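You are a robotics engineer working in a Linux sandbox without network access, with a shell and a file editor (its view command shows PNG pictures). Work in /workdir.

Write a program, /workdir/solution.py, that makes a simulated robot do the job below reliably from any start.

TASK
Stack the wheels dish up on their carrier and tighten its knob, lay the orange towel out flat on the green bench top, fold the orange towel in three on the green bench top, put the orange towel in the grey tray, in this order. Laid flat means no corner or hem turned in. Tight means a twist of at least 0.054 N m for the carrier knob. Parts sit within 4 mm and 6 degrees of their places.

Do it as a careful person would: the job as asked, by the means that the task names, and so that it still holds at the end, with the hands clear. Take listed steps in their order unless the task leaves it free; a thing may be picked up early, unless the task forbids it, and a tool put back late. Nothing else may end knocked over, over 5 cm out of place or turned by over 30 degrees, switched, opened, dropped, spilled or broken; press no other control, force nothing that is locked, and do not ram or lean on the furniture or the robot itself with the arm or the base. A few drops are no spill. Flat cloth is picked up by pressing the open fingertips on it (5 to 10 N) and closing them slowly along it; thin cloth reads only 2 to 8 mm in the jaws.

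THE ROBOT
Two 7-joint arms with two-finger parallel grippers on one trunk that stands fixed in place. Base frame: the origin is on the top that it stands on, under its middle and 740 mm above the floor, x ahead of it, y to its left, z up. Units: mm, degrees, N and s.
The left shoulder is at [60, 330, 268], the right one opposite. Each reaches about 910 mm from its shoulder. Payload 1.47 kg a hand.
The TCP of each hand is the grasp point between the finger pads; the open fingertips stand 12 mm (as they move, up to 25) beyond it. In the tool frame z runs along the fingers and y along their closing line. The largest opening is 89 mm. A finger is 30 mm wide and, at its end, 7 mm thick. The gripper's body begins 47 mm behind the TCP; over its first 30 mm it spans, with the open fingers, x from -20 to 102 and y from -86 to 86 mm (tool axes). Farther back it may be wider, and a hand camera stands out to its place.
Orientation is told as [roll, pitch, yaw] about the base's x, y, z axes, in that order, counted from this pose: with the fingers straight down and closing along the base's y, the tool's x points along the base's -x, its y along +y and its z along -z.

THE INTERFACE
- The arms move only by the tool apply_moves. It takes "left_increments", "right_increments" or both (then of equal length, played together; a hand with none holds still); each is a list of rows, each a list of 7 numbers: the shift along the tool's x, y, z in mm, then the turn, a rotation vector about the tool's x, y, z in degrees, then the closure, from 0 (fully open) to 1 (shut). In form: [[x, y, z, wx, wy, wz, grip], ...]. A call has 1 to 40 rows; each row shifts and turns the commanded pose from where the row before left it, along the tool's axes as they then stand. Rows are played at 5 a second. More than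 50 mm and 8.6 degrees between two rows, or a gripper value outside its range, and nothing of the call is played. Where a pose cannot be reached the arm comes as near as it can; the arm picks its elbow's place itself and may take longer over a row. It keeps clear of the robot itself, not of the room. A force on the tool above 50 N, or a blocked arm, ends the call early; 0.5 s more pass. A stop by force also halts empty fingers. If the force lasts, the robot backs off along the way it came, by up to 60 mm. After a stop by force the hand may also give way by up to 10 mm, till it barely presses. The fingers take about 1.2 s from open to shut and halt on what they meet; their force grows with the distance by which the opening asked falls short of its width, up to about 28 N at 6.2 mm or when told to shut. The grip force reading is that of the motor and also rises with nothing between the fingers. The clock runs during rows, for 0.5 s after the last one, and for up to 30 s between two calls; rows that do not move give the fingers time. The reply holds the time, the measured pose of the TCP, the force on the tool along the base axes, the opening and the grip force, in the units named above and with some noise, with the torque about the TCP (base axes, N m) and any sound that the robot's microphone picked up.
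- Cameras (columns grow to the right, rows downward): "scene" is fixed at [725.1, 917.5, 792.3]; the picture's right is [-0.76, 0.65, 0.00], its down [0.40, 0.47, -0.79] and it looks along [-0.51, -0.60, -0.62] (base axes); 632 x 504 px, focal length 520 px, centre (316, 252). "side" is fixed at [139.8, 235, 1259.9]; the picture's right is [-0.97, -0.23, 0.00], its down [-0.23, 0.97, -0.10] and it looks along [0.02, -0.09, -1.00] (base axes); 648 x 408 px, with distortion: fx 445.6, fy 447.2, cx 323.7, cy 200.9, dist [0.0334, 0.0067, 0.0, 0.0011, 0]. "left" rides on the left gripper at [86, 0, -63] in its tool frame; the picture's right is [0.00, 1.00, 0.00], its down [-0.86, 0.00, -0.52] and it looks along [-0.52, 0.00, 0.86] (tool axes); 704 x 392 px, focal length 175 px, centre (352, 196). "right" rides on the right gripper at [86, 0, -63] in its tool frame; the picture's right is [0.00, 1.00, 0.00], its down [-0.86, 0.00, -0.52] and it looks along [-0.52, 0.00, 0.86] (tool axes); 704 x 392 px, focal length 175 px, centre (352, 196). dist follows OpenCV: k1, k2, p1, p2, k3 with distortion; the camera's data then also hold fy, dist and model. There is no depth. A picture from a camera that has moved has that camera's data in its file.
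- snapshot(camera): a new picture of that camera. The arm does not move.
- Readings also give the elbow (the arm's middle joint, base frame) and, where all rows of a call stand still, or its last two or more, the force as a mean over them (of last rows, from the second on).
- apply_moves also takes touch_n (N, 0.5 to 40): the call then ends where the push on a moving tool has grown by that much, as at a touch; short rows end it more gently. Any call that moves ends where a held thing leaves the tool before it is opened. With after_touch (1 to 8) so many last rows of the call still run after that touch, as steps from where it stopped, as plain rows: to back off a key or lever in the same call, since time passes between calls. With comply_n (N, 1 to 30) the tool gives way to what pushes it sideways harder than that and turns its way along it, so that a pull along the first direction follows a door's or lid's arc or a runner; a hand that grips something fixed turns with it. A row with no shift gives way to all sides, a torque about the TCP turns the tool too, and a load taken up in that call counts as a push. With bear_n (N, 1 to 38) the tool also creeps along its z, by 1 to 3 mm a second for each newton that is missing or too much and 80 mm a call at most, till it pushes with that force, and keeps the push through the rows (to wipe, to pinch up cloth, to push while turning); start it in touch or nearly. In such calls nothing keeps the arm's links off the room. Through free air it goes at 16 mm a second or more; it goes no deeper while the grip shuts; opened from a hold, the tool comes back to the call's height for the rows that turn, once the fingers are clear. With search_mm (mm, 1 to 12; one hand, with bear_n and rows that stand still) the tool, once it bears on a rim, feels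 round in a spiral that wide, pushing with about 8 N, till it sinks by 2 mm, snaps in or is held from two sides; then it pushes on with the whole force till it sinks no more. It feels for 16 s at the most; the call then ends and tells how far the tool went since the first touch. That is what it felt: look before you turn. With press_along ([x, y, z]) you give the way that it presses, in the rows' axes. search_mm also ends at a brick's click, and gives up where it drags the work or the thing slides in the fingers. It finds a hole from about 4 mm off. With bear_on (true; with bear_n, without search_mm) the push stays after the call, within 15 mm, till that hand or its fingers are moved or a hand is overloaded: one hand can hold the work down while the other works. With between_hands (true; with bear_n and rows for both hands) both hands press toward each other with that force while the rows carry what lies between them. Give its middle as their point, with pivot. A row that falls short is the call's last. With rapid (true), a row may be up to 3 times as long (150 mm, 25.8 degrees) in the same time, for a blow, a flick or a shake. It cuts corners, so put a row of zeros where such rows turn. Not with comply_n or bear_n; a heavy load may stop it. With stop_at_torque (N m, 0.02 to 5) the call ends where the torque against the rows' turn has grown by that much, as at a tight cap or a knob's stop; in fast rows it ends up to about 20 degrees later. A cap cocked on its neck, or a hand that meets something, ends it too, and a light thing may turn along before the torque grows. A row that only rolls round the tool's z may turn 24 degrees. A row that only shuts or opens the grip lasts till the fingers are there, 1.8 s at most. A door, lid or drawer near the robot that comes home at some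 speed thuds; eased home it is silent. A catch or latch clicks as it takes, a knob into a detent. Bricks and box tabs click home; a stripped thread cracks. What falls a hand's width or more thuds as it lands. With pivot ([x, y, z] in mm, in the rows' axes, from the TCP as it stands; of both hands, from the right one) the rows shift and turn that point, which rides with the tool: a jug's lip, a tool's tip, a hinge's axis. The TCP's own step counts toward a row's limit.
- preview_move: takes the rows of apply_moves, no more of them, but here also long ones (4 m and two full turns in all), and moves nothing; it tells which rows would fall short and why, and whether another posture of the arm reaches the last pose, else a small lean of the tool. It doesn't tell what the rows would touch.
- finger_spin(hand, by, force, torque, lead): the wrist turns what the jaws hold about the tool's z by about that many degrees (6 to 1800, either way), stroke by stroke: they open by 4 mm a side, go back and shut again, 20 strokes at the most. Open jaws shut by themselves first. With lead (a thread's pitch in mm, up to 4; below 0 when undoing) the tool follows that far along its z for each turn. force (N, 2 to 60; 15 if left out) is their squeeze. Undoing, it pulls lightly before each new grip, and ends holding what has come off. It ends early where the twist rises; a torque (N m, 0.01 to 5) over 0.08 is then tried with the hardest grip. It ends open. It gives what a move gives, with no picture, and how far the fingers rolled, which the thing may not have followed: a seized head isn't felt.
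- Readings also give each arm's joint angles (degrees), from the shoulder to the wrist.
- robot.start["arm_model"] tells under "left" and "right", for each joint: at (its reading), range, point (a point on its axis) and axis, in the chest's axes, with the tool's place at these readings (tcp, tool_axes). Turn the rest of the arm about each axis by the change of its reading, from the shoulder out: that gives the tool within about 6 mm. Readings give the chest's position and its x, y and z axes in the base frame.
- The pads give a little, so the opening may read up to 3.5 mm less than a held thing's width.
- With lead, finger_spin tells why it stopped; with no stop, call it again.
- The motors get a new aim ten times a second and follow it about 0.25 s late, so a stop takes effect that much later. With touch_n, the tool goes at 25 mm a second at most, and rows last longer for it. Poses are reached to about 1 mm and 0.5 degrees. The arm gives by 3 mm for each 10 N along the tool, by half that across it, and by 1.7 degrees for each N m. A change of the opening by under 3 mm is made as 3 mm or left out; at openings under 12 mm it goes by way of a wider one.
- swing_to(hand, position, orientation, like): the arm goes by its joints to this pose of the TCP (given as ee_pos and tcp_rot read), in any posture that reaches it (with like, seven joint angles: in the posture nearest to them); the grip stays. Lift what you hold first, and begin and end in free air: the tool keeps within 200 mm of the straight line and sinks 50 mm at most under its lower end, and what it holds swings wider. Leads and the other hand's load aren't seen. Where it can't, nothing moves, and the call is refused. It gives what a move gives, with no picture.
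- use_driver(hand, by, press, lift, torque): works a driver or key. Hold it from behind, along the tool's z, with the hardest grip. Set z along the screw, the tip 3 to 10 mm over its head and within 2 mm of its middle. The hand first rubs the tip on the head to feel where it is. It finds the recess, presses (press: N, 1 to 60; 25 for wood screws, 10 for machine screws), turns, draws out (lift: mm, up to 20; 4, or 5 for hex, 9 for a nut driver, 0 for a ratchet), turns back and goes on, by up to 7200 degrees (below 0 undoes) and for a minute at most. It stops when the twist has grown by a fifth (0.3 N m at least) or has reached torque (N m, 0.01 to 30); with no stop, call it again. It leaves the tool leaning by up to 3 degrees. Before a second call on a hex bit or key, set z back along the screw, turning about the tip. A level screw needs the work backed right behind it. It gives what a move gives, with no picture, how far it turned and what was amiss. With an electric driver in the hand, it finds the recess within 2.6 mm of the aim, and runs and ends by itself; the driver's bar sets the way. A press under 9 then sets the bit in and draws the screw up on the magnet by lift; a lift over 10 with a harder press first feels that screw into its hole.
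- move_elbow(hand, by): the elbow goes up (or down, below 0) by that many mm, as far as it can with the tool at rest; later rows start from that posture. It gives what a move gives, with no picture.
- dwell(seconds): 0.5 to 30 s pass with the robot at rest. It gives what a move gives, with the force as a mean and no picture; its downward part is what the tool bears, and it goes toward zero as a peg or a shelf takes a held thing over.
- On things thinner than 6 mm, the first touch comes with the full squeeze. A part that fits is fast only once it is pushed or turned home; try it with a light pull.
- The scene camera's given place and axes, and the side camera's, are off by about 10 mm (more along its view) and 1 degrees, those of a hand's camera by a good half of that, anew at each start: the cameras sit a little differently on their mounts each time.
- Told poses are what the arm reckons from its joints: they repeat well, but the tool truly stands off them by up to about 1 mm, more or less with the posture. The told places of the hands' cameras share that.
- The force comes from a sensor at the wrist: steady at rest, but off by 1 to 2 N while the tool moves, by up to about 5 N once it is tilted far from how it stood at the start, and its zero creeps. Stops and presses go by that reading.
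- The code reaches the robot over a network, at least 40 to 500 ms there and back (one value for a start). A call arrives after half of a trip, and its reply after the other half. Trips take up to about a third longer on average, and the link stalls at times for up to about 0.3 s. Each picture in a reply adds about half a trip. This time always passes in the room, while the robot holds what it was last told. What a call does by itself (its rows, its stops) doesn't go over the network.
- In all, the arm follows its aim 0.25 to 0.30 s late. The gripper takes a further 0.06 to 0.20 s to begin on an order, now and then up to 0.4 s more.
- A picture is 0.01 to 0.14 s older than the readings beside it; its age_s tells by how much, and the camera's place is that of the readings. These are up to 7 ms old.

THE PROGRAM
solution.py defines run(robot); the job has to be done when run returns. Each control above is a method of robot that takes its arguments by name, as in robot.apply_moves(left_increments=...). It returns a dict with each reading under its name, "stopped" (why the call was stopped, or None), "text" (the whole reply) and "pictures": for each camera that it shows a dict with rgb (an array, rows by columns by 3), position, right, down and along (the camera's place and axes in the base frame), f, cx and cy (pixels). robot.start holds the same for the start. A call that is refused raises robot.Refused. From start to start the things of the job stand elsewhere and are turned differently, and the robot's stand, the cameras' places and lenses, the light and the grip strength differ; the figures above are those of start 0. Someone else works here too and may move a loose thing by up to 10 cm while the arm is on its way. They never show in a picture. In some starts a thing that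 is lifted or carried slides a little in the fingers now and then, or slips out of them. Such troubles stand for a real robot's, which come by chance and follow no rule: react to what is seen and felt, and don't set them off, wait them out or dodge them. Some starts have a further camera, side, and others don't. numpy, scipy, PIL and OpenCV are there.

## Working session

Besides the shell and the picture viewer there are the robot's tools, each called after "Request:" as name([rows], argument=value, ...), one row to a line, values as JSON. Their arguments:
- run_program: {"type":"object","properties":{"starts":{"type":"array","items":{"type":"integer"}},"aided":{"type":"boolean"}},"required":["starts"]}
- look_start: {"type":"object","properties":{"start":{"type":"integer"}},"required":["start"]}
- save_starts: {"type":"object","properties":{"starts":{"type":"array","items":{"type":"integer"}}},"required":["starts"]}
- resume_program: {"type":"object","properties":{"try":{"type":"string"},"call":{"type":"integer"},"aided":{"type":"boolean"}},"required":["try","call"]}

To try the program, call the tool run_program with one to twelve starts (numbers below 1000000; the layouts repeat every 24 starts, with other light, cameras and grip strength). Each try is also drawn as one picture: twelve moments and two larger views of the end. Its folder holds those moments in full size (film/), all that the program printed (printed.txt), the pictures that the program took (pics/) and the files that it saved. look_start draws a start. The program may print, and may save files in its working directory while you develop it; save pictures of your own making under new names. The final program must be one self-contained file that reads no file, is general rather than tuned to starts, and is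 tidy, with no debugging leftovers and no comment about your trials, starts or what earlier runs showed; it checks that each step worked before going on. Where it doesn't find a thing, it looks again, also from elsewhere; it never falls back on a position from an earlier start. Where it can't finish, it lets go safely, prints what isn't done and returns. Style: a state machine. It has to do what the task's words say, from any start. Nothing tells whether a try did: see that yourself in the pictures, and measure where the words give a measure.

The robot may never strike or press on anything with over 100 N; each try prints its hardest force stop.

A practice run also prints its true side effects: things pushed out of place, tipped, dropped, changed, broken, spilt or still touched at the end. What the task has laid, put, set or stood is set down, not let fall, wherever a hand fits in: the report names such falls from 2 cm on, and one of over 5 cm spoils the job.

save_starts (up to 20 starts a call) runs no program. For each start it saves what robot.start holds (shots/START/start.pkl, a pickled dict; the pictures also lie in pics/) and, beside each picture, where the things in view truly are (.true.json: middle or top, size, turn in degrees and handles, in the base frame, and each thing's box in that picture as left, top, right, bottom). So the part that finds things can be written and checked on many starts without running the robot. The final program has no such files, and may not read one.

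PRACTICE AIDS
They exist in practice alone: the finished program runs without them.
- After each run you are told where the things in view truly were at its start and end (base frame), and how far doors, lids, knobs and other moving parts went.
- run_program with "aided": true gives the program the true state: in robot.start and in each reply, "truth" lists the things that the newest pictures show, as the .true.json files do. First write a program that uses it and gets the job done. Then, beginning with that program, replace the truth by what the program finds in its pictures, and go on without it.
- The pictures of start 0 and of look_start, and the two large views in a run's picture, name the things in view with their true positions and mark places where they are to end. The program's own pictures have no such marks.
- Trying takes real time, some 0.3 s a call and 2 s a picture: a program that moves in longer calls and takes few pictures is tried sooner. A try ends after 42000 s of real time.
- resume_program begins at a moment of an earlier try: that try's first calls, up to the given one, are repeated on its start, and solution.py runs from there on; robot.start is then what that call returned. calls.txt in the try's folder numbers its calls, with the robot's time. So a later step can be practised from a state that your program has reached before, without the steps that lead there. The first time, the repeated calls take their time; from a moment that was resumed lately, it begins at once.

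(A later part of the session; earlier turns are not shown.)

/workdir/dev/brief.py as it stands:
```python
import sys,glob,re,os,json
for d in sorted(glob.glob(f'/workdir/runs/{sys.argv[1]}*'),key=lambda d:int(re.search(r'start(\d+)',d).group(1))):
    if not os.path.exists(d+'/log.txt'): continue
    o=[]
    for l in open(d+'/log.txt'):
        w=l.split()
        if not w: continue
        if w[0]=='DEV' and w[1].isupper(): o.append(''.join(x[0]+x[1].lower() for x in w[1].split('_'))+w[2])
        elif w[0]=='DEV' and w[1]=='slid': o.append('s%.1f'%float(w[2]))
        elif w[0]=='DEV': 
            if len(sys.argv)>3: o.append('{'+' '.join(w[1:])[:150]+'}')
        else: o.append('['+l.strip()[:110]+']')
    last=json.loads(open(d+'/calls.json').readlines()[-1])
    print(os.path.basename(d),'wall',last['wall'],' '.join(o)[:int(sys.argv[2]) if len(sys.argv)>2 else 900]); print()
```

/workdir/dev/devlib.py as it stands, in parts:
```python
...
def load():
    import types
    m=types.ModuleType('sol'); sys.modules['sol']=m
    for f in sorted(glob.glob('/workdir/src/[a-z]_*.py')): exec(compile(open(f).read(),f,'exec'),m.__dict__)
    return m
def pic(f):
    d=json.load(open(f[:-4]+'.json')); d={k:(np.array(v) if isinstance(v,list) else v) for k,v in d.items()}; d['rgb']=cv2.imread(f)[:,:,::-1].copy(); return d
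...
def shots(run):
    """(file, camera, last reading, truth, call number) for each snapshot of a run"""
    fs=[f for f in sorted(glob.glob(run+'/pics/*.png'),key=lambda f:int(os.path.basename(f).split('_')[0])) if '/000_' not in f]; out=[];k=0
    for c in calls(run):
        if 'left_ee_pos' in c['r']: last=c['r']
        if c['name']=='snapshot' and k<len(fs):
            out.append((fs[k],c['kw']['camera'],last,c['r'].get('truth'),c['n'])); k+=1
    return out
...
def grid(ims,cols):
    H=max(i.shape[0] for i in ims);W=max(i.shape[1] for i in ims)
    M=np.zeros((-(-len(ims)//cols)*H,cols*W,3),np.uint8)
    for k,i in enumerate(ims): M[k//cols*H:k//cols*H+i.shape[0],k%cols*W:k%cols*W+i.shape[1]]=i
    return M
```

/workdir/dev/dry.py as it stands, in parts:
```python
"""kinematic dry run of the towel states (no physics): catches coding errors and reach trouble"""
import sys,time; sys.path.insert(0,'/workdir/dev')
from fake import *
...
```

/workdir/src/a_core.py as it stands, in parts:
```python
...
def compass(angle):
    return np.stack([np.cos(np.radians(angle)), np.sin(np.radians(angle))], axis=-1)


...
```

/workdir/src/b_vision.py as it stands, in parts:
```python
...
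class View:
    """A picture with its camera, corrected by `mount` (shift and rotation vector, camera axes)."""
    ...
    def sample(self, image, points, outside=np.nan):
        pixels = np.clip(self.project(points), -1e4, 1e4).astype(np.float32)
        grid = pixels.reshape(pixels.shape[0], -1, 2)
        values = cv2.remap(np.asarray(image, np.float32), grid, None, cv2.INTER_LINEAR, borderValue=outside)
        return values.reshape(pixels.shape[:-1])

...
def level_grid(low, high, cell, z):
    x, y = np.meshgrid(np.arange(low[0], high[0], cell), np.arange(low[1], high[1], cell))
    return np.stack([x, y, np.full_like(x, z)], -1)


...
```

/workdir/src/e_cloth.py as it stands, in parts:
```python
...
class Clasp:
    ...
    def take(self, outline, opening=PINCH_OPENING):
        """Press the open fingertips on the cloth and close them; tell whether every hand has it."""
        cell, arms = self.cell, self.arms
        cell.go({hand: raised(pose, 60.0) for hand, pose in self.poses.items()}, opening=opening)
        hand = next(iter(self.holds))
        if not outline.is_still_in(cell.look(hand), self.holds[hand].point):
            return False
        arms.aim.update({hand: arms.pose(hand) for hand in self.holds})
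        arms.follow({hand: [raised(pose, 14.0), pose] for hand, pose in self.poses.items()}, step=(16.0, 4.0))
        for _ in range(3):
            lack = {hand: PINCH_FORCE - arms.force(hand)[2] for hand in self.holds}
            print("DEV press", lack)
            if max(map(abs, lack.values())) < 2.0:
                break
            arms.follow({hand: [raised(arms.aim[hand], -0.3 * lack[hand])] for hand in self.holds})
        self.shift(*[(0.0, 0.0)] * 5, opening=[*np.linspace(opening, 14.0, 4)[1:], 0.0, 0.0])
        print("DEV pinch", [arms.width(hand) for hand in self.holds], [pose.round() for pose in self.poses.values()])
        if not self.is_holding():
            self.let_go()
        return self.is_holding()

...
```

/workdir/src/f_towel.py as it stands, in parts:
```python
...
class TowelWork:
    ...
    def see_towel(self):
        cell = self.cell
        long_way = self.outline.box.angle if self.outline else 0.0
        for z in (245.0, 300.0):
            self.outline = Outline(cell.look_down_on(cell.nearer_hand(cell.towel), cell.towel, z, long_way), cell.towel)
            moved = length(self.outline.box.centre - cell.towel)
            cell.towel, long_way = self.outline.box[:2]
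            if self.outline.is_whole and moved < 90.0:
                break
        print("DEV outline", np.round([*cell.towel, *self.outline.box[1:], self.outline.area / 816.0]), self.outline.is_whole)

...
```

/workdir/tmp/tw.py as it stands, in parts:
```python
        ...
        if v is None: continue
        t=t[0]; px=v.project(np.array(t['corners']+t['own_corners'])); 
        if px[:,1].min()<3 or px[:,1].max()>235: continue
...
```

Request:
run_program(starts=[32,56,31,33,39,41,40,24,0,5,12,17], aided=true)

```text
start 32: the program ran to its end; ended at 255 s after 91 calls; force stops 0; side effects: none; picture: runs/006_start32/film.png
truly, at the start (base frame, mm): wheel carrier middle [385.0, 269.0, 64.0], turned 102.0 degrees; dish wheel middle [173.0, 243.0, 13.0], turned -146.0 degrees; dish wheel middle [397.0, 411.0, 13.0], turned -78.0 degrees; dish wheel middle [203.0, 357.0, 13.0], turned 71.0 degrees; dish wheel middle [274.0, 103.0, 13.0], turned -97.0 degrees; carrier knob middle [153.0, 171.0, 9.0], turned -180.0 degrees; orange towel middle [339.0, -73.0, 14.0], its own corners [[258.0, -155.0, 4.0], [234.0, -62.0, 1.0], [480.0, -51.0, 1.0], [414.0, -189.0, 1.0]], 43% lying open; green bench top top [180.0, -20.0, 0.0], turned 90.0 degrees; grey tray top [332.0, -366.0, 4.0], turned 82.0 degrees; grey tray middle [332.0, -366.0, 13.0], turned 82.0 degrees
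truly, at the end (base frame, mm): wheel carrier middle [385.0, 269.0, 64.0], turned 102.0 degrees; dish wheel middle [173.0, 243.0, 13.0], turned -146.0 degrees; dish wheel middle [397.0, 411.0, 13.0], turned -78.0 degrees; dish wheel middle [203.0, 357.0, 13.0], turned 71.0 degrees; dish wheel middle [274.0, 103.0, 13.0], turned -97.0 degrees; carrier knob middle [153.0, 171.0, 9.0], turned -180.0 degrees; orange towel middle [327.0, -93.0, 2.0], its own corners [[191.0, -231.0, 1.0], [207.0, 18.0, 1.0], [495.0, 43.0, 6.0], [502.0, -208.0, 1.0]], 91% lying open; green bench top top [180.0, -20.0, 0.0], turned 90.0 degrees; grey tray top [332.0, -366.0, 4.0], turned 82.0 degrees; grey tray middle [332.0, -366.0, 13.0], turned 82.0 degrees

start 56: the program ran to its end; ended at 237 s after 92 calls; force stops 0; side effects: none; picture: runs/006_start56/film.png
truly, at the start (base frame, mm): wheel carrier middle [385.0, 269.0, 64.0], turned 102.0 degrees; dish wheel middle [173.0, 243.0, 13.0], turned -146.0 degrees; dish wheel middle [397.0, 411.0, 13.0], turned -78.0 degrees; dish wheel middle [203.0, 357.0, 13.0], turned 71.0 degrees; dish wheel middle [274.0, 103.0, 13.0], turned -97.0 degrees; carrier knob middle [153.0, 171.0, 9.0], turned -180.0 degrees; orange towel middle [339.0, -73.0, 14.0], its own corners [[258.0, -155.0, 4.0], [234.0, -62.0, 1.0], [480.0, -51.0, 1.0], [414.0, -189.0, 1.0]], 43% lying open; green bench top top [180.0, -20.0, 0.0], turned 90.0 degrees; grey tray top [332.0, -366.0, 4.0], turned 82.0 degrees; grey tray middle [332.0, -366.0, 13.0], turned 82.0 degrees
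truly, at the end (base frame, mm): wheel carrier middle [385.0, 269.0, 64.0], turned 102.0 degrees; dish wheel middle [173.0, 243.0, 13.0], turned -146.0 degrees; dish wheel middle [397.0, 411.0, 13.0], turned -78.0 degrees; dish wheel middle [203.0, 357.0, 13.0], turned 71.0 degrees; dish wheel middle [274.0, 103.0, 13.0], turned -97.0 degrees; carrier knob middle [153.0, 171.0, 9.0], turned -180.0 degrees; orange towel middle [332.0, -85.0, 2.0], its own corners [[188.0, -219.0, 1.0], [150.0, 7.0, 1.0], [498.0, 46.0, 9.0], [509.0, -199.0, 1.0]], 92% lying open; green bench top top [180.0, -20.0, 0.0], turned 90.0 degrees; grey tray top [332.0, -366.0, 4.0], turned 82.0 degrees; grey tray middle [332.0, -366.0, 13.0], turned 82.0 degrees

start 31: the program ran to its end; ended at 220 s after 109 calls; force stops 0; side effects: none; picture: runs/006_start31/film.png
truly, at the start (base frame, mm): wheel carrier middle [419.0, 278.0, 64.0], turned 156.0 degrees; dish wheel middle [319.0, 76.0, 13.0], turned 172.0 degrees; dish wheel middle [163.0, 77.0, 13.0], turned 6.0 degrees; dish wheel middle [258.0, 315.0, 13.0], turned -42.0 degrees; dish wheel middle [229.0, 216.0, 13.0], turned 127.0 degrees; carrier knob middle [441.0, 116.0, 9.0], turned 95.0 degrees; orange towel middle [344.0, -176.0, 13.0], its own corners [[296.0, -246.0, 1.0], [262.0, -158.0, 1.0], [496.0, -143.0, 4.0], [399.0, -209.0, 9.0]], 38% lying open; green bench top top [180.0, -120.0, 0.0], turned 90.0 degrees; grey tray top [315.0, -448.0, 4.0], turned 116.0 degrees; grey tray middle [315.0, -448.0, 13.0], turned 116.0 degrees
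truly, at the end (base frame, mm): wheel carrier middle [419.0, 278.0, 64.0], turned 156.0 degrees; dish wheel middle [319.0, 76.0, 13.0], turned 172.0 degrees; dish wheel middle [163.0, 77.0, 13.0], turned 6.0 degrees; dish wheel middle [258.0, 315.0, 13.0], turned -42.0 degrees; dish wheel middle [229.0, 216.0, 13.0], turned 127.0 degrees; carrier knob middle [441.0, 116.0, 9.0], turned 95.0 degrees; orange towel middle [130.0, -63.0, 10.0], its own corners [[132.0, -185.0, 1.0], [143.0, -52.0, 1.0], [202.0, 78.0, 1.0], [97.0, -89.0, 10.0]], 29% lying open; green bench top top [180.0, -120.0, 0.0], turned 90.0 degrees; grey tray top [315.0, -448.0, 4.0], turned 116.0 degrees; grey tray middle [315.0, -448.0, 13.0], turned 116.0 degrees

start 33: the program ran to its end; ended at 160 s after 68 calls; force stops 0; side effects: none; picture: runs/006_start33/film.png
truly, at the start (base frame, mm): wheel carrier middle [344.0, 340.0, 64.0], turned -38.0 degrees; dish wheel middle [314.0, 104.0, 13.0], turned -18.0 degrees; dish wheel middle [501.0, 162.0, 13.0], turned -23.0 degrees; dish wheel middle [461.0, 73.0, 13.0], turned 79.0 degrees; dish wheel middle [215.0, 207.0, 13.0], turned 64.0 degrees; carrier knob middle [248.0, 19.0, 9.0], turned 81.0 degrees; orange towel middle [301.0, -174.0, 16.0], its own corners [[257.0, -247.0, 1.0], [229.0, -150.0, 1.0], [427.0, -162.0, 1.0], [375.0, -291.0, 1.0]], 37% lying open; green bench top top [180.0, -120.0, 0.0], turned 90.0 degrees; grey tray top [303.0, -460.0, 4.0], turned 77.0 degrees; grey tray middle [303.0, -460.0, 13.0], turned 77.0 degrees
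truly, at the end (base frame, mm): wheel carrier middle [344.0, 340.0, 64.0], turned -38.0 degrees; dish wheel middle [314.0, 104.0, 13.0], turned -18.0 degrees; dish wheel middle [501.0, 162.0, 13.0], turned -23.0 degrees; dish wheel middle [461.0, 73.0, 13.0], turned 79.0 degrees; dish wheel middle [215.0, 207.0, 13.0], turned 64.0 degrees; carrier knob middle [248.0, 19.0, 9.0], turned 81.0 degrees; orange towel middle [298.0, -133.0, 3.0], its own corners [[265.0, -344.0, 1.0], [91.0, -158.0, 1.0], [366.0, 34.0, 1.0], [502.0, -92.0, 1.0]], 88% lying open; green bench top top [180.0, -120.0, 0.0], turned 90.0 degrees; grey tray top [303.0, -460.0, 4.0], turned 77.0 degrees; grey tray middle [303.0, -460.0, 13.0], turned 77.0 degrees

start 39: the program ran to its end; ended at 247 s after 109 calls; force stops 0; side effects: none; picture: runs/006_start39/film.png
truly, at the start (base frame, mm): wheel carrier middle [371.0, 211.0, 64.0], turned -95.0 degrees; dish wheel middle [263.0, 99.0, 13.0], turned 64.0 degrees; dish wheel middle [417.0, 39.0, 13.0], turned -107.0 degrees; dish wheel middle [47.0, 112.0, 13.0], turned -126.0 degrees; dish wheel middle [147.0, 8.0, 13.0], turned 47.0 degrees; carrier knob middle [229.0, 25.0, 9.0], turned -174.0 degrees; orange towel middle [313.0, -203.0, 17.0], its own corners [[302.0, -294.0, 1.0], [219.0, -233.0, 1.0], [415.0, -74.0, 1.0], [403.0, -297.0, 1.0]], 39% lying open; green bench top top [180.0, -120.0, 0.0], turned 90.0 degrees; grey tray top [333.0, -469.0, 4.0], turned 106.0 degrees; grey tray middle [333.0, -469.0, 13.0], turned 106.0 degrees
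truly, at the end (base frame, mm): wheel carrier middle [371.0, 211.0, 64.0], turned -95.0 degrees; dish wheel middle [263.0, 99.0, 13.0], turned 64.0 degrees; dish wheel middle [417.0, 39.0, 13.0], turned -107.0 degrees; dish wheel middle [47.0, 112.0, 13.0], turned -126.0 degrees; dish wheel middle [147.0, 8.0, 13.0], turned 47.0 degrees; carrier knob middle [220.0, 33.0, 13.0], turned -160.0 degrees; orange towel middle [315.0, -149.0, 2.0], its own corners [[515.0, -139.0, 1.0], [353.0, 20.0, 1.0], [105.0, -181.0, 9.0], [289.0, -344.0, 9.0]], 95% lying open; green bench top top [180.0, -120.0, 0.0], turned 90.0 degrees; grey tray top [333.0, -469.0, 4.0], turned 106.0 degrees; grey tray middle [333.0, -469.0, 13.0], turned 106.0 degrees

start 41: the program ran to its end; ended at 232 s after 93 calls; force stops 0; side effects: none; picture: runs/006_start41/film.png
truly, at the start (base frame, mm): wheel carrier middle [243.0, 199.0, 64.0], turned -69.0 degrees; dish wheel middle [124.0, 443.0, 13.0], turned 173.0 degrees; dish wheel middle [435.0, 227.0, 13.0], turned 37.0 degrees; dish wheel middle [260.0, 397.0, 13.0], turned 84.0 degrees; dish wheel middle [351.0, 328.0, 13.0], turned 2.0 degrees; carrier knob middle [138.0, 192.0, 9.0], turned -94.0 degrees; orange towel middle [278.0, -47.0, 19.0], its own corners [[225.0, -120.0, 1.0], [178.0, -27.0, 1.0], [440.0, -18.0, 1.0], [314.0, -175.0, 30.0]], 35% lying open; green bench top top [180.0, -20.0, 0.0], turned 90.0 degrees; grey tray top [329.0, -264.0, 4.0], turned 96.0 degrees; grey tray middle [329.0, -264.0, 13.0], turned 96.0 degrees
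truly, at the end (base frame, mm): wheel carrier middle [243.0, 199.0, 64.0], turned -69.0 degrees; dish wheel middle [124.0, 443.0, 13.0], turned 173.0 degrees; dish wheel middle [435.0, 227.0, 13.0], turned 37.0 degrees; dish wheel middle [260.0, 397.0, 13.0], turned 84.0 degrees; dish wheel middle [351.0, 328.0, 13.0], turned 2.0 degrees; carrier knob middle [138.0, 192.0, 9.0], turned -94.0 degrees; orange towel middle [330.0, -21.0, 3.0], its own corners [[178.0, -161.0, 8.0], [151.0, 73.0, 1.0], [493.0, 119.0, 8.0], [503.0, -127.0, 10.0]], 92% lying open; green bench top top [180.0, -20.0, 0.0], turned 90.0 degrees; grey tray top [330.0, -268.0, 4.0], turned 96.0 degrees; grey tray middle [330.0, -268.0, 13.0], turned 96.0 degrees

start 40: the program ran to its end; ended at 268 s after 105 calls; force stops 0; side effects: none; picture: runs/006_start40/film.png
truly, at the start (base frame, mm): wheel carrier middle [274.0, 118.0, 64.0], turned 174.0 degrees; dish wheel middle [376.0, 146.0, 13.0], turned 117.0 degrees; dish wheel middle [111.0, 148.0, 13.0], turned 115.0 degrees; dish wheel middle [391.0, 258.0, 13.0], turned 171.0 degrees; dish wheel middle [235.0, 271.0, 13.0], turned 29.0 degrees; carrier knob middle [305.0, 295.0, 9.0], turned -177.0 degrees; orange towel middle [272.0, -52.0, 18.0], its own corners [[221.0, -162.0, 23.0], [183.0, -71.0, 1.0], [388.0, 66.0, 1.0], [327.0, -77.0, 3.0]], 38% lying open; green bench top top [180.0, -20.0, 0.0], turned 90.0 degrees; grey tray top [336.0, -381.0, 4.0], turned 94.0 degrees; grey tray middle [336.0, -381.0, 13.0], turned 94.0 degrees
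truly, at the end (base frame, mm): wheel carrier middle [274.0, 118.0, 64.0], turned 174.0 degrees; dish wheel middle [376.0, 146.0, 13.0], turned 117.0 degrees; dish wheel middle [111.0, 148.0, 13.0], turned 115.0 degrees; dish wheel middle [391.0, 258.0, 13.0], turned 171.0 degrees; dish wheel middle [235.0, 271.0, 13.0], turned 29.0 degrees; carrier knob middle [305.0, 295.0, 9.0], turned -177.0 degrees; orange towel middle [332.0, 3.0, 14.0], its own corners [[306.0, 15.0, 3.0], [321.0, 38.0, 22.0], [341.0, 67.0, 1.0], [361.0, 48.0, 7.0]], 21% lying open; green bench top top [180.0, -20.0, 0.0], turned 90.0 degrees; grey tray top [336.0, -381.0, 4.0], turned 94.0 degrees; grey tray middle [336.0, -381.0, 13.0], turned 94.0 degrees

start 24: the program ran to its end; ended at 272 s after 121 calls; force stops 0; side effects: none; picture: runs/006_start24/film.png
truly, at the start (base frame, mm): wheel carrier middle [357.0, 259.0, 64.0], turned -33.0 degrees; dish wheel middle [477.0, 326.0, 13.0], turned -72.0 degrees; dish wheel middle [444.0, 480.0, 13.0], turned -39.0 degrees; dish wheel middle [180.0, 527.0, 13.0], turned -99.0 degrees; dish wheel middle [217.0, 365.0, 13.0], turned -43.0 degrees; carrier knob middle [368.0, 480.0, 9.0], turned 125.0 degrees; orange towel middle [328.0, -2.0, 16.0], its own corners [[314.0, -66.0, 1.0], [235.0, -38.0, 1.0], [436.0, 109.0, 1.0], [444.0, -60.0, 22.0]], 34% lying open; green bench top top [180.0, 80.0, 0.0], turned 90.0 degrees; grey tray top [319.0, -248.0, 4.0], turned 117.0 degrees; grey tray middle [319.0, -248.0, 13.0], turned 117.0 degrees
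truly, at the end (base frame, mm): wheel carrier middle [357.0, 259.0, 64.0], turned -33.0 degrees; dish wheel middle [477.0, 326.0, 13.0], turned -72.0 degrees; dish wheel middle [444.0, 480.0, 13.0], turned -39.0 degrees; dish wheel middle [180.0, 527.0, 13.0], turned -99.0 degrees; dish wheel middle [217.0, 365.0, 13.0], turned -43.0 degrees; carrier knob middle [368.0, 480.0, 9.0], turned 125.0 degrees; orange towel middle [407.0, 89.0, 2.0], its own corners [[258.0, -58.0, 1.0], [235.0, 197.0, 1.0], [514.0, 189.0, 7.0], [538.0, 21.0, -51.0]], 79% lying open; green bench top top [180.0, 80.0, 0.0], turned 90.0 degrees; grey tray top [319.0, -248.0, 4.0], turned 117.0 degrees

start 0: the program ran to its end; ended at 370 s after 218 calls; force stops 0; side effects: none; picture: runs/006_start0/film.png
truly, at the start (base frame, mm): wheel carrier middle [357.0, 259.0, 64.0], turned -33.0 degrees; dish wheel middle [477.0, 326.0, 13.0], turned -72.0 degrees; dish wheel middle [444.0, 480.0, 13.0], turned -39.0 degrees; dish wheel middle [180.0, 527.0, 13.0], turned -99.0 degrees; dish wheel middle [217.0, 365.0, 13.0], turned -43.0 degrees; carrier knob middle [368.0, 480.0, 9.0], turned 125.0 degrees; orange towel middle [328.0, -2.0, 16.0], its own corners [[314.0, -66.0, 1.0], [235.0, -38.0, 1.0], [436.0, 109.0, 1.0], [444.0, -60.0, 22.0]], 34% lying open; green bench top top [180.0, 80.0, 0.0], turned 90.0 degrees; grey tray top [319.0, -248.0, 4.0], turned 117.0 degrees; grey tray middle [319.0, -248.0, 13.0], turned 117.0 degrees
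truly, at the end (base frame, mm): wheel carrier middle [294.0, 233.0, 64.0], turned -43.0 degrees; dish wheel middle [294.0, 234.0, 53.0], turned -80.0 degrees; dish wheel middle [293.0, 233.0, 79.0], turned -47.0 degrees; dish wheel middle [293.0, 233.0, 105.0], turned -112.0 degrees; dish wheel middle [293.0, 233.0, 27.0], turned -51.0 degrees; carrier knob middle [294.0, 233.0, 126.0], turned 95.0 degrees; orange towel middle [328.0, -2.0, 16.0], its own corners [[314.0, -66.0, 1.0], [235.0, -38.0, 1.0], [436.0, 109.0, 1.0], [444.0, -60.0, 22.0]], 34% lying open; green bench top top [180.0, 80.0, 0.0], turned 90.0 degrees; grey tray top [319.0, -248.0, 4.0], turned 117.0 degrees

start 5: the program ran to its end; ended at 459 s after 236 calls; force stops 0; side effects: none; picture: runs/006_start5/film.png
truly, at the start (base frame, mm): wheel carrier middle [421.0, 409.0, 64.0], turned -72.0 degrees; dish wheel middle [337.0, 256.0, 13.0], turned 129.0 degrees; dish wheel middle [221.0, 279.0, 13.0], turned 64.0 degrees; dish wheel middle [182.0, 510.0, 13.0], turned 72.0 degrees; dish wheel middle [312.0, 375.0, 13.0], turned -167.0 degrees; carrier knob middle [88.0, 449.0, 9.0], turned -161.0 degrees; orange towel middle [314.0, 24.0, 16.0], its own corners [[259.0, -72.0, 1.0], [225.0, 41.0, 1.0], [433.0, 25.0, 2.0], [372.0, -93.0, 12.0]], 36% lying open; green bench top top [180.0, 80.0, 0.0], turned 90.0 degrees; grey tray top [326.0, -213.0, 4.0], turned 78.0 degrees; grey tray middle [326.0, -213.0, 13.0], turned 78.0 degrees
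truly, at the end (base frame, mm): wheel carrier middle [420.0, 410.0, 64.0], turned -84.0 degrees; dish wheel middle [420.0, 409.0, 27.0], turned 117.0 degrees; dish wheel middle [421.0, 409.0, 105.0], turned 53.0 degrees; dish wheel middle [421.0, 410.0, 79.0], turned 61.0 degrees; dish wheel middle [420.0, 410.0, 53.0], turned -179.0 degrees; carrier knob middle [420.0, 410.0, 126.0], turned 30.0 degrees; orange towel middle [314.0, 24.0, 16.0], its own corners [[259.0, -72.0, 1.0], [225.0, 41.0, 1.0], [433.0, 25.0, 2.0], [372.0, -93.0, 12.0]], 36% lying open; green bench top top [180.0, 80.0, 0.0], turned 90.0 degrees; grey tray top [326.0, -213.0, 4.0], turned 78.0 degrees

start 12: the program ran to its end; ended at 348 s after 200 calls; force stops 0; side effects: none; picture: runs/006_start12/film.png
truly, at the start (base frame, mm): wheel carrier middle [103.0, -188.0, 64.0], turned 147.0 degrees; dish wheel middle [487.0, 12.0, 13.0], turned 143.0 degrees; dish wheel middle [351.0, 277.0, 13.0], turned 60.0 degrees; dish wheel middle [467.0, 113.0, 13.0], turned 1.0 degrees; dish wheel middle [203.0, 97.0, 13.0], turned -126.0 degrees; carrier knob middle [321.0, -97.0, 9.0], turned -14.0 degrees; orange towel middle [350.0, -281.0, 14.0], its own corners [[249.0, -380.0, 1.0], [257.0, -306.0, 1.0], [497.0, -196.0, 1.0], [455.0, -385.0, 1.0]], 43% lying open; green bench top top [180.0, -220.0, 0.0], turned 90.0 degrees; grey tray top [204.0, -606.0, 4.0], turned 105.0 degrees; grey tray middle [204.0, -606.0, 13.0], turned 105.0 degrees
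truly, at the end (base frame, mm): wheel carrier middle [103.0, -188.0, 64.0], turned 147.0 degrees; dish wheel middle [103.0, -188.0, 53.0], turned -171.0 degrees; dish wheel middle [102.0, -188.0, 105.0], turned 107.0 degrees; dish wheel middle [103.0, -188.0, 79.0], turned 39.0 degrees; dish wheel middle [103.0, -188.0, 27.0], turned -37.0 degrees; carrier knob middle [330.0, 0.0, 9.0], turned 95.0 degrees; orange towel middle [350.0, -281.0, 14.0], its own corners [[249.0, -380.0, 1.0], [257.0, -306.0, 1.0], [497.0, -196.0, 1.0], [455.0, -385.0, 1.0]], 43% lying open; green bench top top [180.0, -220.0, 0.0], turned 90.0 degrees; grey tray top [204.0, -606.0, 4.0], turned 105.0 degrees; grey tray middle [204.0, -606.0, 13.0], turned 105.0 degrees

start 17: the program ran to its end; ended at 743 s after 330 calls; force stops 0; side effects: none; picture: runs/006_start17/film.png
truly, at the start (base frame, mm): wheel carrier middle [243.0, 199.0, 64.0], turned -69.0 degrees; dish wheel middle [124.0, 443.0, 13.0], turned 173.0 degrees; dish wheel middle [435.0, 227.0, 13.0], turned 37.0 degrees; dish wheel middle [260.0, 397.0, 13.0], turned 84.0 degrees; dish wheel middle [351.0, 328.0, 13.0], turned 2.0 degrees; carrier knob middle [138.0, 192.0, 9.0], turned -94.0 degrees; orange towel middle [278.0, -47.0, 19.0], its own corners [[225.0, -120.0, 1.0], [178.0, -27.0, 1.0], [440.0, -18.0, 1.0], [314.0, -175.0, 30.0]], 35% lying open; green bench top top [180.0, -20.0, 0.0], turned 90.0 degrees; grey tray top [329.0, -264.0, 4.0], turned 96.0 degrees; grey tray middle [329.0, -264.0, 13.0], turned 96.0 degrees
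truly, at the end (base frame, mm): wheel carrier middle [243.0, 196.0, 64.0], turned -87.0 degrees; dish wheel middle [243.0, 196.0, 105.0], turned 28.0 degrees; dish wheel middle [243.0, 196.0, 53.0], turned 129.0 degrees; dish wheel middle [243.0, 196.0, 79.0], turned -55.0 degrees; dish wheel middle [243.0, 196.0, 27.0], turned 83.0 degrees; carrier knob middle [243.0, 196.0, 126.0], turned -75.0 degrees; orange towel middle [294.0, -256.0, 17.0], its own corners [[217.0, -289.0, 11.0], [457.0, -239.0, 5.0], [296.0, -226.0, 9.0], [279.0, -167.0, 1.0]], 33% lying open; green bench top top [180.0, -20.0, 0.0], turned 90.0 degrees; grey tray top [329.0, -264.0, 4.0], turned 96.0 degrees; grey tray middle [329.0, -264.0, 13.0], turned 96.0 degrees
```

```bash
cd /workdir; python3 dev/brief.py 006 800; cat > dev/tops.py <<'E'
"""rectified top views of the towel at each CHECK, one row a run: tops.py RUN [starts...]"""
import sys,re; sys.path.insert(0,'/workdir/dev')
from devlib import *
S=load(); rows=[]; R=int(os.environ.get('R',215)); K=float(os.environ.get('K',1.5)); N=int(os.environ.get('N',6)); F=int(os.environ.get('F',0))
runs=[f'/workdir/runs/{sys.argv[1]}_start{s}' for s in sys.argv[2:]] or sorted(glob.glob(f'/workdir/runs/{sys.argv[1]}*'))
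for run in runs:
    L=open(run+'/log.txt').read().split('\n'); marks=[]; SH=shots(run); ims=[]
    for i,l in enumerate(L):
        if l.startswith('DEV outline'):
            nx=next((int(m.split()[2]) for m in L[i:] if re.match(r'DEV [A-Z_]+ \d',m)),10**6); v=[float(x) for x in re.findall(r'-?\d+\.?',l)]
            seg=[]
            for m in L[i+1:]:
                if m.startswith('DEV outline'): break
                seg.append(m)
            pin=next((m for m in seg if m.startswith('DEV pinch')),''); marks.append((nx,np.array(v[:2]),[[float(x) for x in a.split(',')] for a in re.findall(r'array\(\[(.*?)\]',pin)]))
    for nx,c,pins in marks[F:][:N]:
        f,cam,last,tr,n=[s for s in SH if s[4]<=nx and s[1]!='scene'][-1]; v=S.View(pic(f)); g=S.level_grid(c-R,c+R,K,2.0)
        im=np.dstack([v.sample(v.picture['rgb'][...,k],g,0) for k in (2,1,0)]).astype(np.uint8); im=np.ascontiguousarray(im.transpose(1,0,2)[::-1,::-1])
        P=lambda p:(int((R-(p[1]-c[1]))/K),int((R-(p[0]-c[0]))/K)); t=[x for x in tr or [] if x['name']=='orange towel']
        for p in pins: d=17*S.compass(p[3]+90); cv2.line(im,P(p[:2]+d),P(p[:2]-d),(255,255,255))
        if t:
            for k,p in enumerate(t[0]['own_corners']): cv2.putText(im,str(k),(P(p)[0]-3,P(p)[1]+3),0,.35,(0,0,0))
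        cv2.putText(im,run.split('start')[1]+f' #{n}'+(f" {t[0]['lies_open']} z{t[0]['top_z']:.0f}" if t else ''),(4,14),0,.5,(255,255,255)); ims.append(im)
    if ims: rows+=ims+([] if os.environ.get('C') else [ims[0]*0]*(N-len(ims)))
cv2.imwrite('/workdir/tmp/a.png',grid(rows,int(os.environ.get('C',N))))
E
N=5 K=1.35 python3 dev/tops.py 006 32 56 33 39 41
```

```text
006_start0 wall 1592.5 Su0 ChCa24 PiPa26 BrOvRo33 s0.9 ThWh36 ChCa40 PiPa42 BrOvRo49 s0.6 ThWh56 ChCa60 PiPa62 BrOvRo69 s0.1 ThWh72 ChCa76 PiPa78 BrOvRo86 [BRING_OVER_ROD: stopped in row 3 (left hand): the arm was blocked (forearm on something outside); the commande] SeAs87 ChCa91 PiPa93 BrOvRo100 s0.8 ThWh103 ChCa107 PiPa109 SeAs116 ChCa120 PiPa122 BrOvRo129 s0.7 StKn133 TiKn163 ChCa166 [CHECK_CARRIER: no loose wheel is in view] FrHa168 Su170 ChCa176 [CHECK_CARRIER: no loose wheel is in view] FrHa178 Su180 ChCa186 [CHECK_CARRIER: no loose wheel is in view] FrHa188 Su190 ChCa196 [CHECK_CARRIER: no loose wheel is in view] FrHa198 Su200 ChCa213 [CHECK_CARRIER: no loose wheel is in view] [Not done: stack the wheels, tighten the knob, lay the towel out flat, fold the towel in three, put the towel i]

006_start5 wall 1813.1 Su0 ChCa26 PiPa28 BrOvRo35 s0.7 ThWh38 ChCa42 PiPa44 BrOvRo51 s2.3 ThWh58 ChCa62 PiPa64 BrOvRo71 s7.0 SeAs75 ChCa79 PiPa81 PiPa83 BrOvRo90 s0.8 ThWh93 ChCa97 PiPa99 BrOvRo106 s0.5 ThWh109 ChCa113 PiPa115 SeAs122 ChCa126 PiPa128 BrOvRo135 s1.0 StKn138 TiKn166 ChCa169 [CHECK_CARRIER: no loose wheel is in view] FrHa171 Su173 ChCa183 TiKn185 ChCa191 [CHECK_CARRIER: no loose wheel is in view] FrHa193 Su195 ChCa201 [CHECK_CARRIER: no loose wheel is in view] FrHa203 Su205 ChCa213 [CHECK_CARRIER: no loose wheel is in view] FrHa215 Su217 ChCa223 TiKn225 ChCa231 [CHECK_CARRIER: no loose wheel is in view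] [Not done: stack the wheels, tighten the knob, lay the towel out flat, fold the towel in three, put the towel i]

006_start12 wall 1244.6 Su0 ChCa22 PiPa24 BrOvRo31 s0.4 ThWh34 ChCa38 PiPa44 BrOvRo51 s0.2 ThWh54 ChCa58 PiPa60 BrOvRo67 s0.1 ThWh72 ChCa76 PiPa80 BrOvRo87 s0.3 ThWh96 ChCa102 PiPa104 BrOvRo113 [BRING_OVER_ROD: the left arm fell short of its goal] SeAs114 ChCa118 PiPa120 BrOvRo127 [BRING_OVER_ROD: the left arm fell short of its goal] SeAs128 ChCa132 PiPa134 BrOvRo141 [BRING_OVER_ROD: the left arm fell short of its goal] SeAs142 ChCa146 PiPa148 BrOvRo155 [BRING_OVER_ROD: the left arm fell short of its goal] SeAs156 ChCa160 PiPa162 BrOvRo169 [BRING_OVER_ROD: the left arm fell short of its goal] SeAs170 ChCa174 PiPa176 SeAs183 ChCa187 PiPa189 [Not done: tighten the knob, lay the towel out flat, fold the towel in three, put the towel in the tray]

006_start17 wall 4981.1 Su0 ChCa23 PiPa25 BrOvRo32 s0.5 ThWh35 ChCa40 PiPa42 BrOvRo50 s0.1 ThWh53 ChCa57 PiPa59 BrOvRo66 s0.5 ThWh69 ChCa74 PiPa76 BrOvRo83 [BRING_OVER_ROD: stopped in row 1 (left hand): the arm was blocked (forearm on something outside); the commande] SeAs84 ChCa88 PiPa90 BrOvRo97 s0.9 ThWh100 ChCa103 PiPa105 [PICK_PART: the right arm fell short of its goal] FrHa107 Su109 ChCa120 [CHECK_CARRIER: no loose wheel is in view] FrHa122 Su124 ChCa132 PiPa134 [PICK_PART: the right arm fell short of its goal] FrHa136 Su138 ChCa146 PiPa148 [PICK_PART: the right arm fell short of its goal] FrHa150 Su152 ChCa162 PiPa164 PiPa166 SeAs173 ChCa177 PiPa179 BrOvRo187 s0.6 StKn191 TiKn219 ChCa222 ChTo224 SpTo226 ChTo246 SpTo251 ChTo269 SpTo271 ChTo286 FoTo288 ChTo297 FoTo301 ChTo309 StTo311 ChTr325 [Not done: put t

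006_start24 wall 1842.2 Su0 ChTo24 SpTo26 ChTo42 SpTo44 ChTo63 SpTo65 ChTo79 SpTo81 [SPREAD_TOWEL: stopped in row 10 (right hand): the held thing left the tool; the commanded pose is now the meas] FrHa88 Su91 ChTo116 [Not done: stack the wheels, lay the towel out flat, fold the towel in three, put the towel in the tray]

006_start31 wall 1630.8 Su0 ChTo22 SpTo24 ChTo39 SpTo41 ChTo58 SpTo60 ChTo89 SpTo93 ChTo104 [Not done: stack the wheels, lay the towel out flat, fold the towel in three, put the towel in the tray]

006_start32 wall 1951.5 Su0 ChTo22 SpTo24 ChTo43 SpTo45 ChTo57 SpTo59 ChTo70 SpTo72 ChTo84 [Not done: stack the wheels, lay the towel out flat, fold the towel in three, put the towel in the tray]

006_start33 wall 795.9 Su0 ChTo26 SpTo28 ChTo30 SpTo32 ChTo40 SpTo42 ChTo44 SpTo46 ChTo59 [Not done: stack the wheels, lay the towel out flat, fold the towel in three, put the towel in the tray]

006_start39 wall 1900.4 Su0 ChTo24 SpTo26 ChTo44 SpTo49 ChTo66 SpTo69 ChTo85 SpTo88 ChTo101 [Not done: stack the wheels, lay the towel out flat, fold the towel in three, put the towel in the tray]

006_start40 wall 1917.2 Su0 ChTo23 SpTo25 ChTo37 SpTo39 ChTo52 SpTo54 ChTo73 SpTo75 [SPREAD_TOWEL: the towel slipped out] FrHa84 Su88 ChTo100 [Not done: stack the wheels, lay the towel out flat, fold the towel in three, put the towel in the tray]

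006_start41 wall 1779.8 Su0 ChTo22 SpTo24 ChTo42 SpTo46 ChTo62 SpTo64 ChTo71 SpTo74 ChTo86 [Not done: stack the wheels, lay the towel out flat, fold the towel in three, put the towel in the tray]

006_start56 wall 1818.1 Su0 ChTo22 SpTo24 ChTo44 SpTo46 ChTo58 SpTo60 ChTo72 SpTo74 ChTo87 [Not done: stack the wheels, lay the towel out flat, fold the towel in three, put the towel in the tray]
```

View /workdir/tmp/a.png

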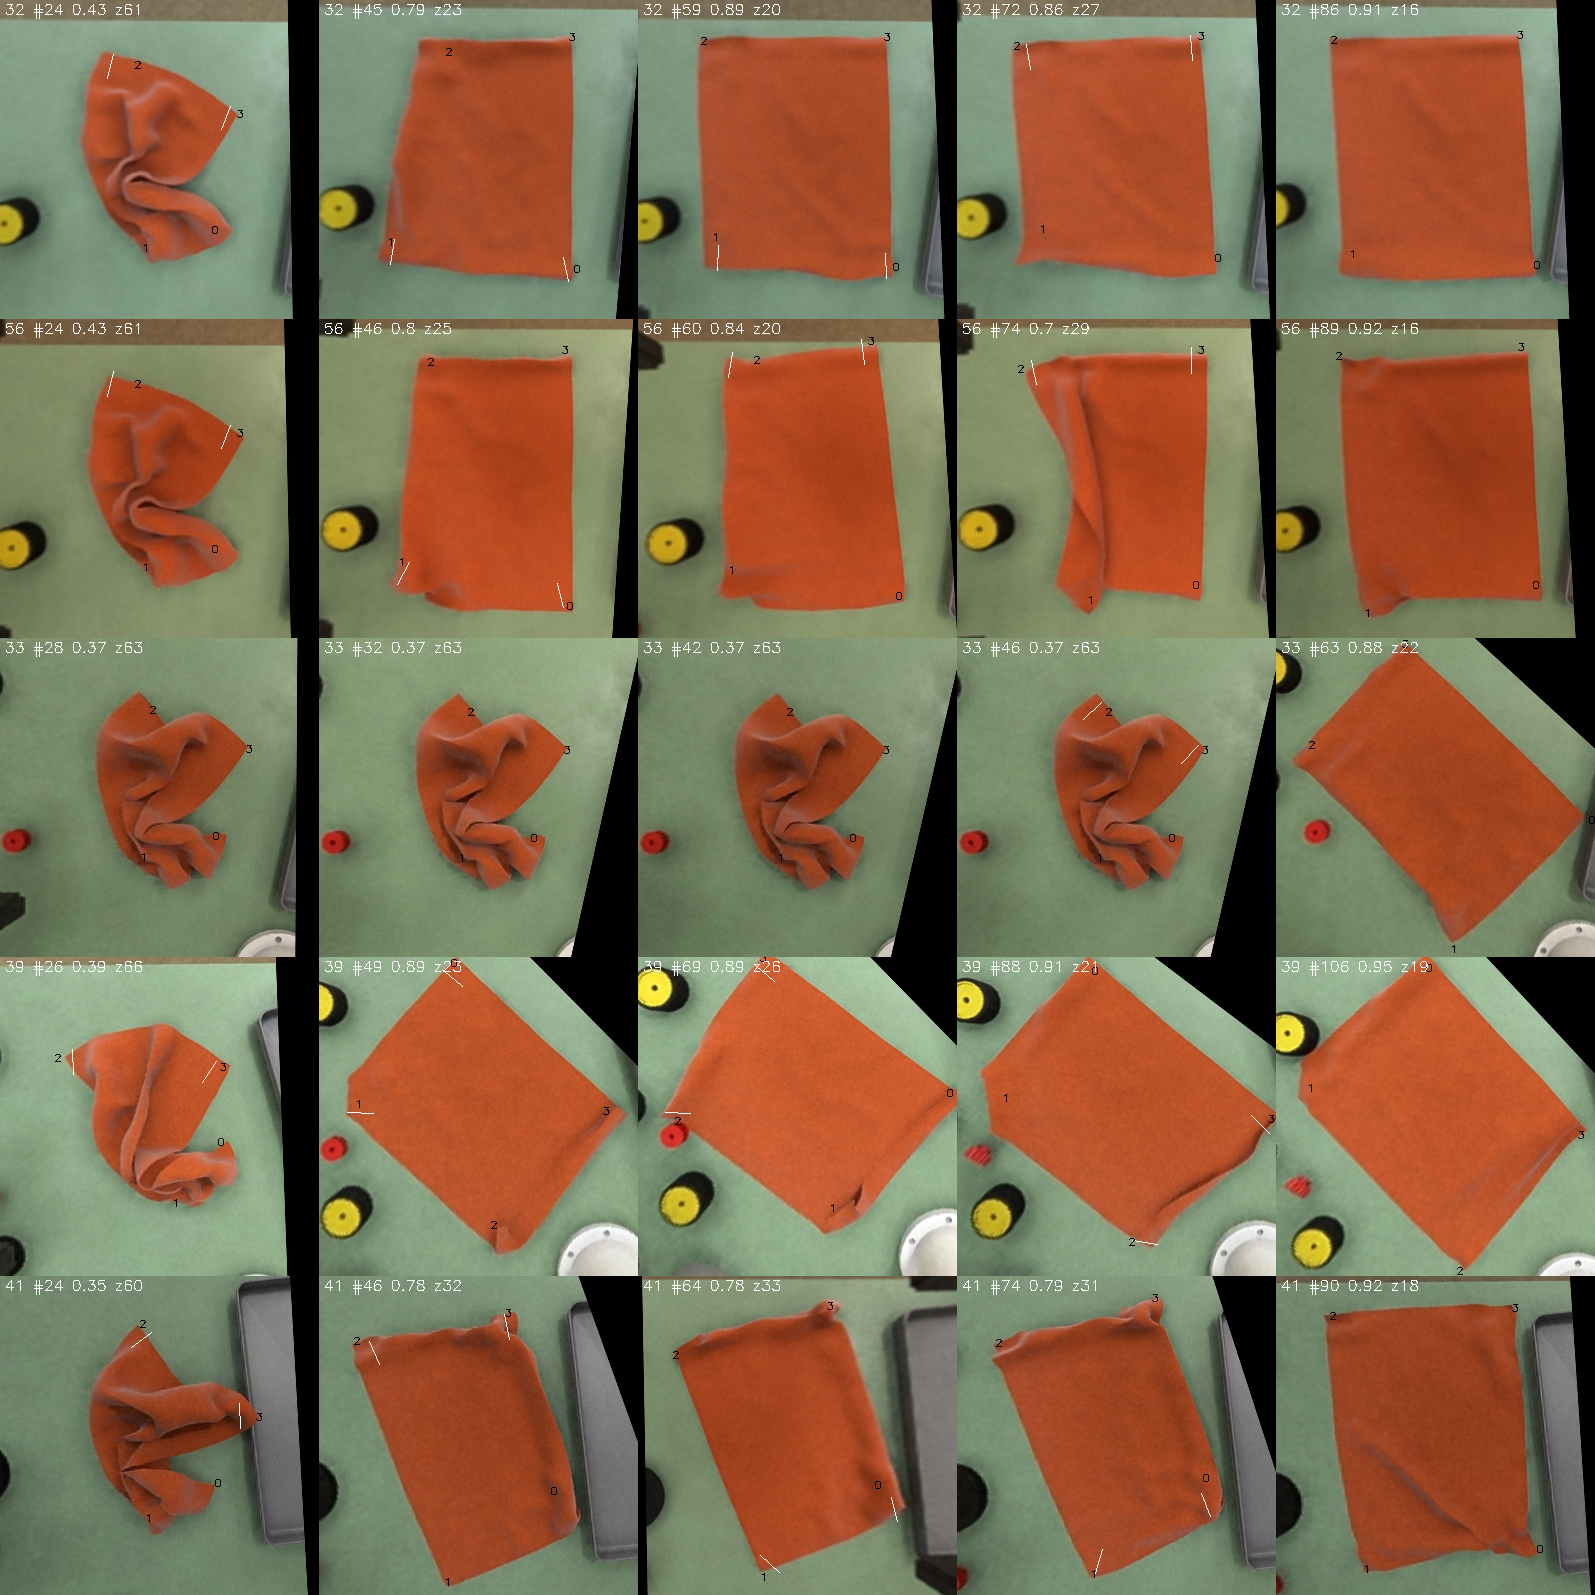

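```bash
cd /workdir; N=9 C=5 K=1.35 python3 dev/tops.py 006 17 24 40 31; grep -A200 'DEV CHECK_TOWEL' runs/006_start17/log.txt | sed 's/np.float64//g; s/array//g; s/  */ /g' | cut -c5-150
```

```text
CHECK_TOWEL 224 466.5 4 [242.95313646 195.70689042]
outline [291. -42. -34. 217. 212. 38.] True
shape 0 70 0.674
SPREAD_TOWEL 226 469.3 4 [242.95313646 195.70689042]
corners 1.38 0 [([418., -19.]), ([186., -42.])]
press {'left': (2.0), 'right': (-11.5)}
press {'left': (1.7999999999999998), 'right': (-0.2999999999999998)}
pinch [2.3, 2.0] [([418., -19., 24., 35., 0., 0.]), ([186., -42., 24., 208., -0., -0.])]
carry -0.1 [291. -42. 335. 6. 233.]
site [335. 15. -75. 287.]
carry -0.7 [308. 114. 4. 15. 287.]
CHECK_TOWEL 246 521.3 4 [242.95313646 195.70689042]
outline [315. 7. 19. 352. 231. 91.] True
shape 0 48 0.911
SPREAD_TOWEL 251 530.6 4 [242.95313646 195.70689042]
corners 2.64 0 [([433., 149.]), ([496., -28.])]
press {'left': (0.40000000000000036), 'right': (2.5)}
press {'left': (0.2999999999999998), 'right': (0.7000000000000002)}
pinch [2.7, 3.9] [([433., 149., 24., 106., -0., 0.]), ([496., -28., 24., -71., 0., -0.])]
carry -0.1 [315. 7. 335. 110. 187.]
site [330. 0. 5. 193.]
carry -0.6 [464. 12. 4. 95. 193.]
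CHECK_TOWEL 269 576.2 4 [242.95313646 195.70689042]
outline [327. -16. 14. 335. 251. 78.] True
shape 0 54 0.757
SPREAD_TOWEL 271 580.2 4 [242.95313646 195.70689042]
corners 2.28 0 [([444., 122.]), ([472., -88.])]
press {'left': (1.9000000000000004), 'right': (2.3)}
press {'left': (1.7000000000000002), 'right': (2.2)}
press {'left': (-0.09999999999999964), 'right': (0.2999999999999998)}
pinch [3.5, 3.1] [([444., 122., 24., 115., -0., 0.]), ([472., -88., 24., -80., 0., -0.])]
carry 0.0 [327. -16. 335. 98. 212.]
site [330. 0. 5. 223.]
carry -0.4 [464. 12. 4. 95. 223.]
CHECK_TOWEL 286 626.8 4 [242.95313646 195.70689042]
outline [325. 2. 4. 317. 263. 98.] True
shape 0 6 0.956
FOLD_TOWEL 288 630.8 4 [242.95313646 195.70689042]
press {'left': (2.3), 'right': (1.9000000000000004)}
press {'left': (-0.09999999999999964), 'right': (0.09999999999999964)}
pinch [2.7, 2.7] [([461., 130., 24., 94., -0., 0.]), ([ 476., -103., 24., -86., 0., -0.])]
carry 0.0 [319. 2. 6. 94. 233.]
CHECK_TOWEL 297 657.5 4 [242.95313646 195.70689042]
outline [288. -5. -86. 270. 209. 65.] True
shape 1 10 0.944
FOLD_TOWEL 301 665.2 4 [242.95313646 195.70689042]
press {'left': (1.0), 'right': (1.0)}
pinch [4.7, 3.1] [([189., 108., 24., -86., 0., -0.]), ([ 207., -131., 24., -86., 0., -0.])]
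carry 0.0 [344. -2. 6. 94. 240.]
CHECK_TOWEL 309 694.8 4 [242.95313646 195.70689042]
outline [377. 2. -86. 271. 103. 32.] True
shape 2 5 0.942
STOW_TOWEL 311 698.4 4 [242.95313646 195.70689042]
press {'right': (1.5)}
pinch [12.5] [([368., 114., 24., 184., -0., -0.])]
carry -0.4 [ 439. -254. 12. 276. 0.]
CHECK_TRAY 325 733.9 4 [242.95313646 195.70689042]
outline [ 304. -260. -4. 308. 204. 41.] True
shape 2 77 0.526
done: put the towel in the tray
```

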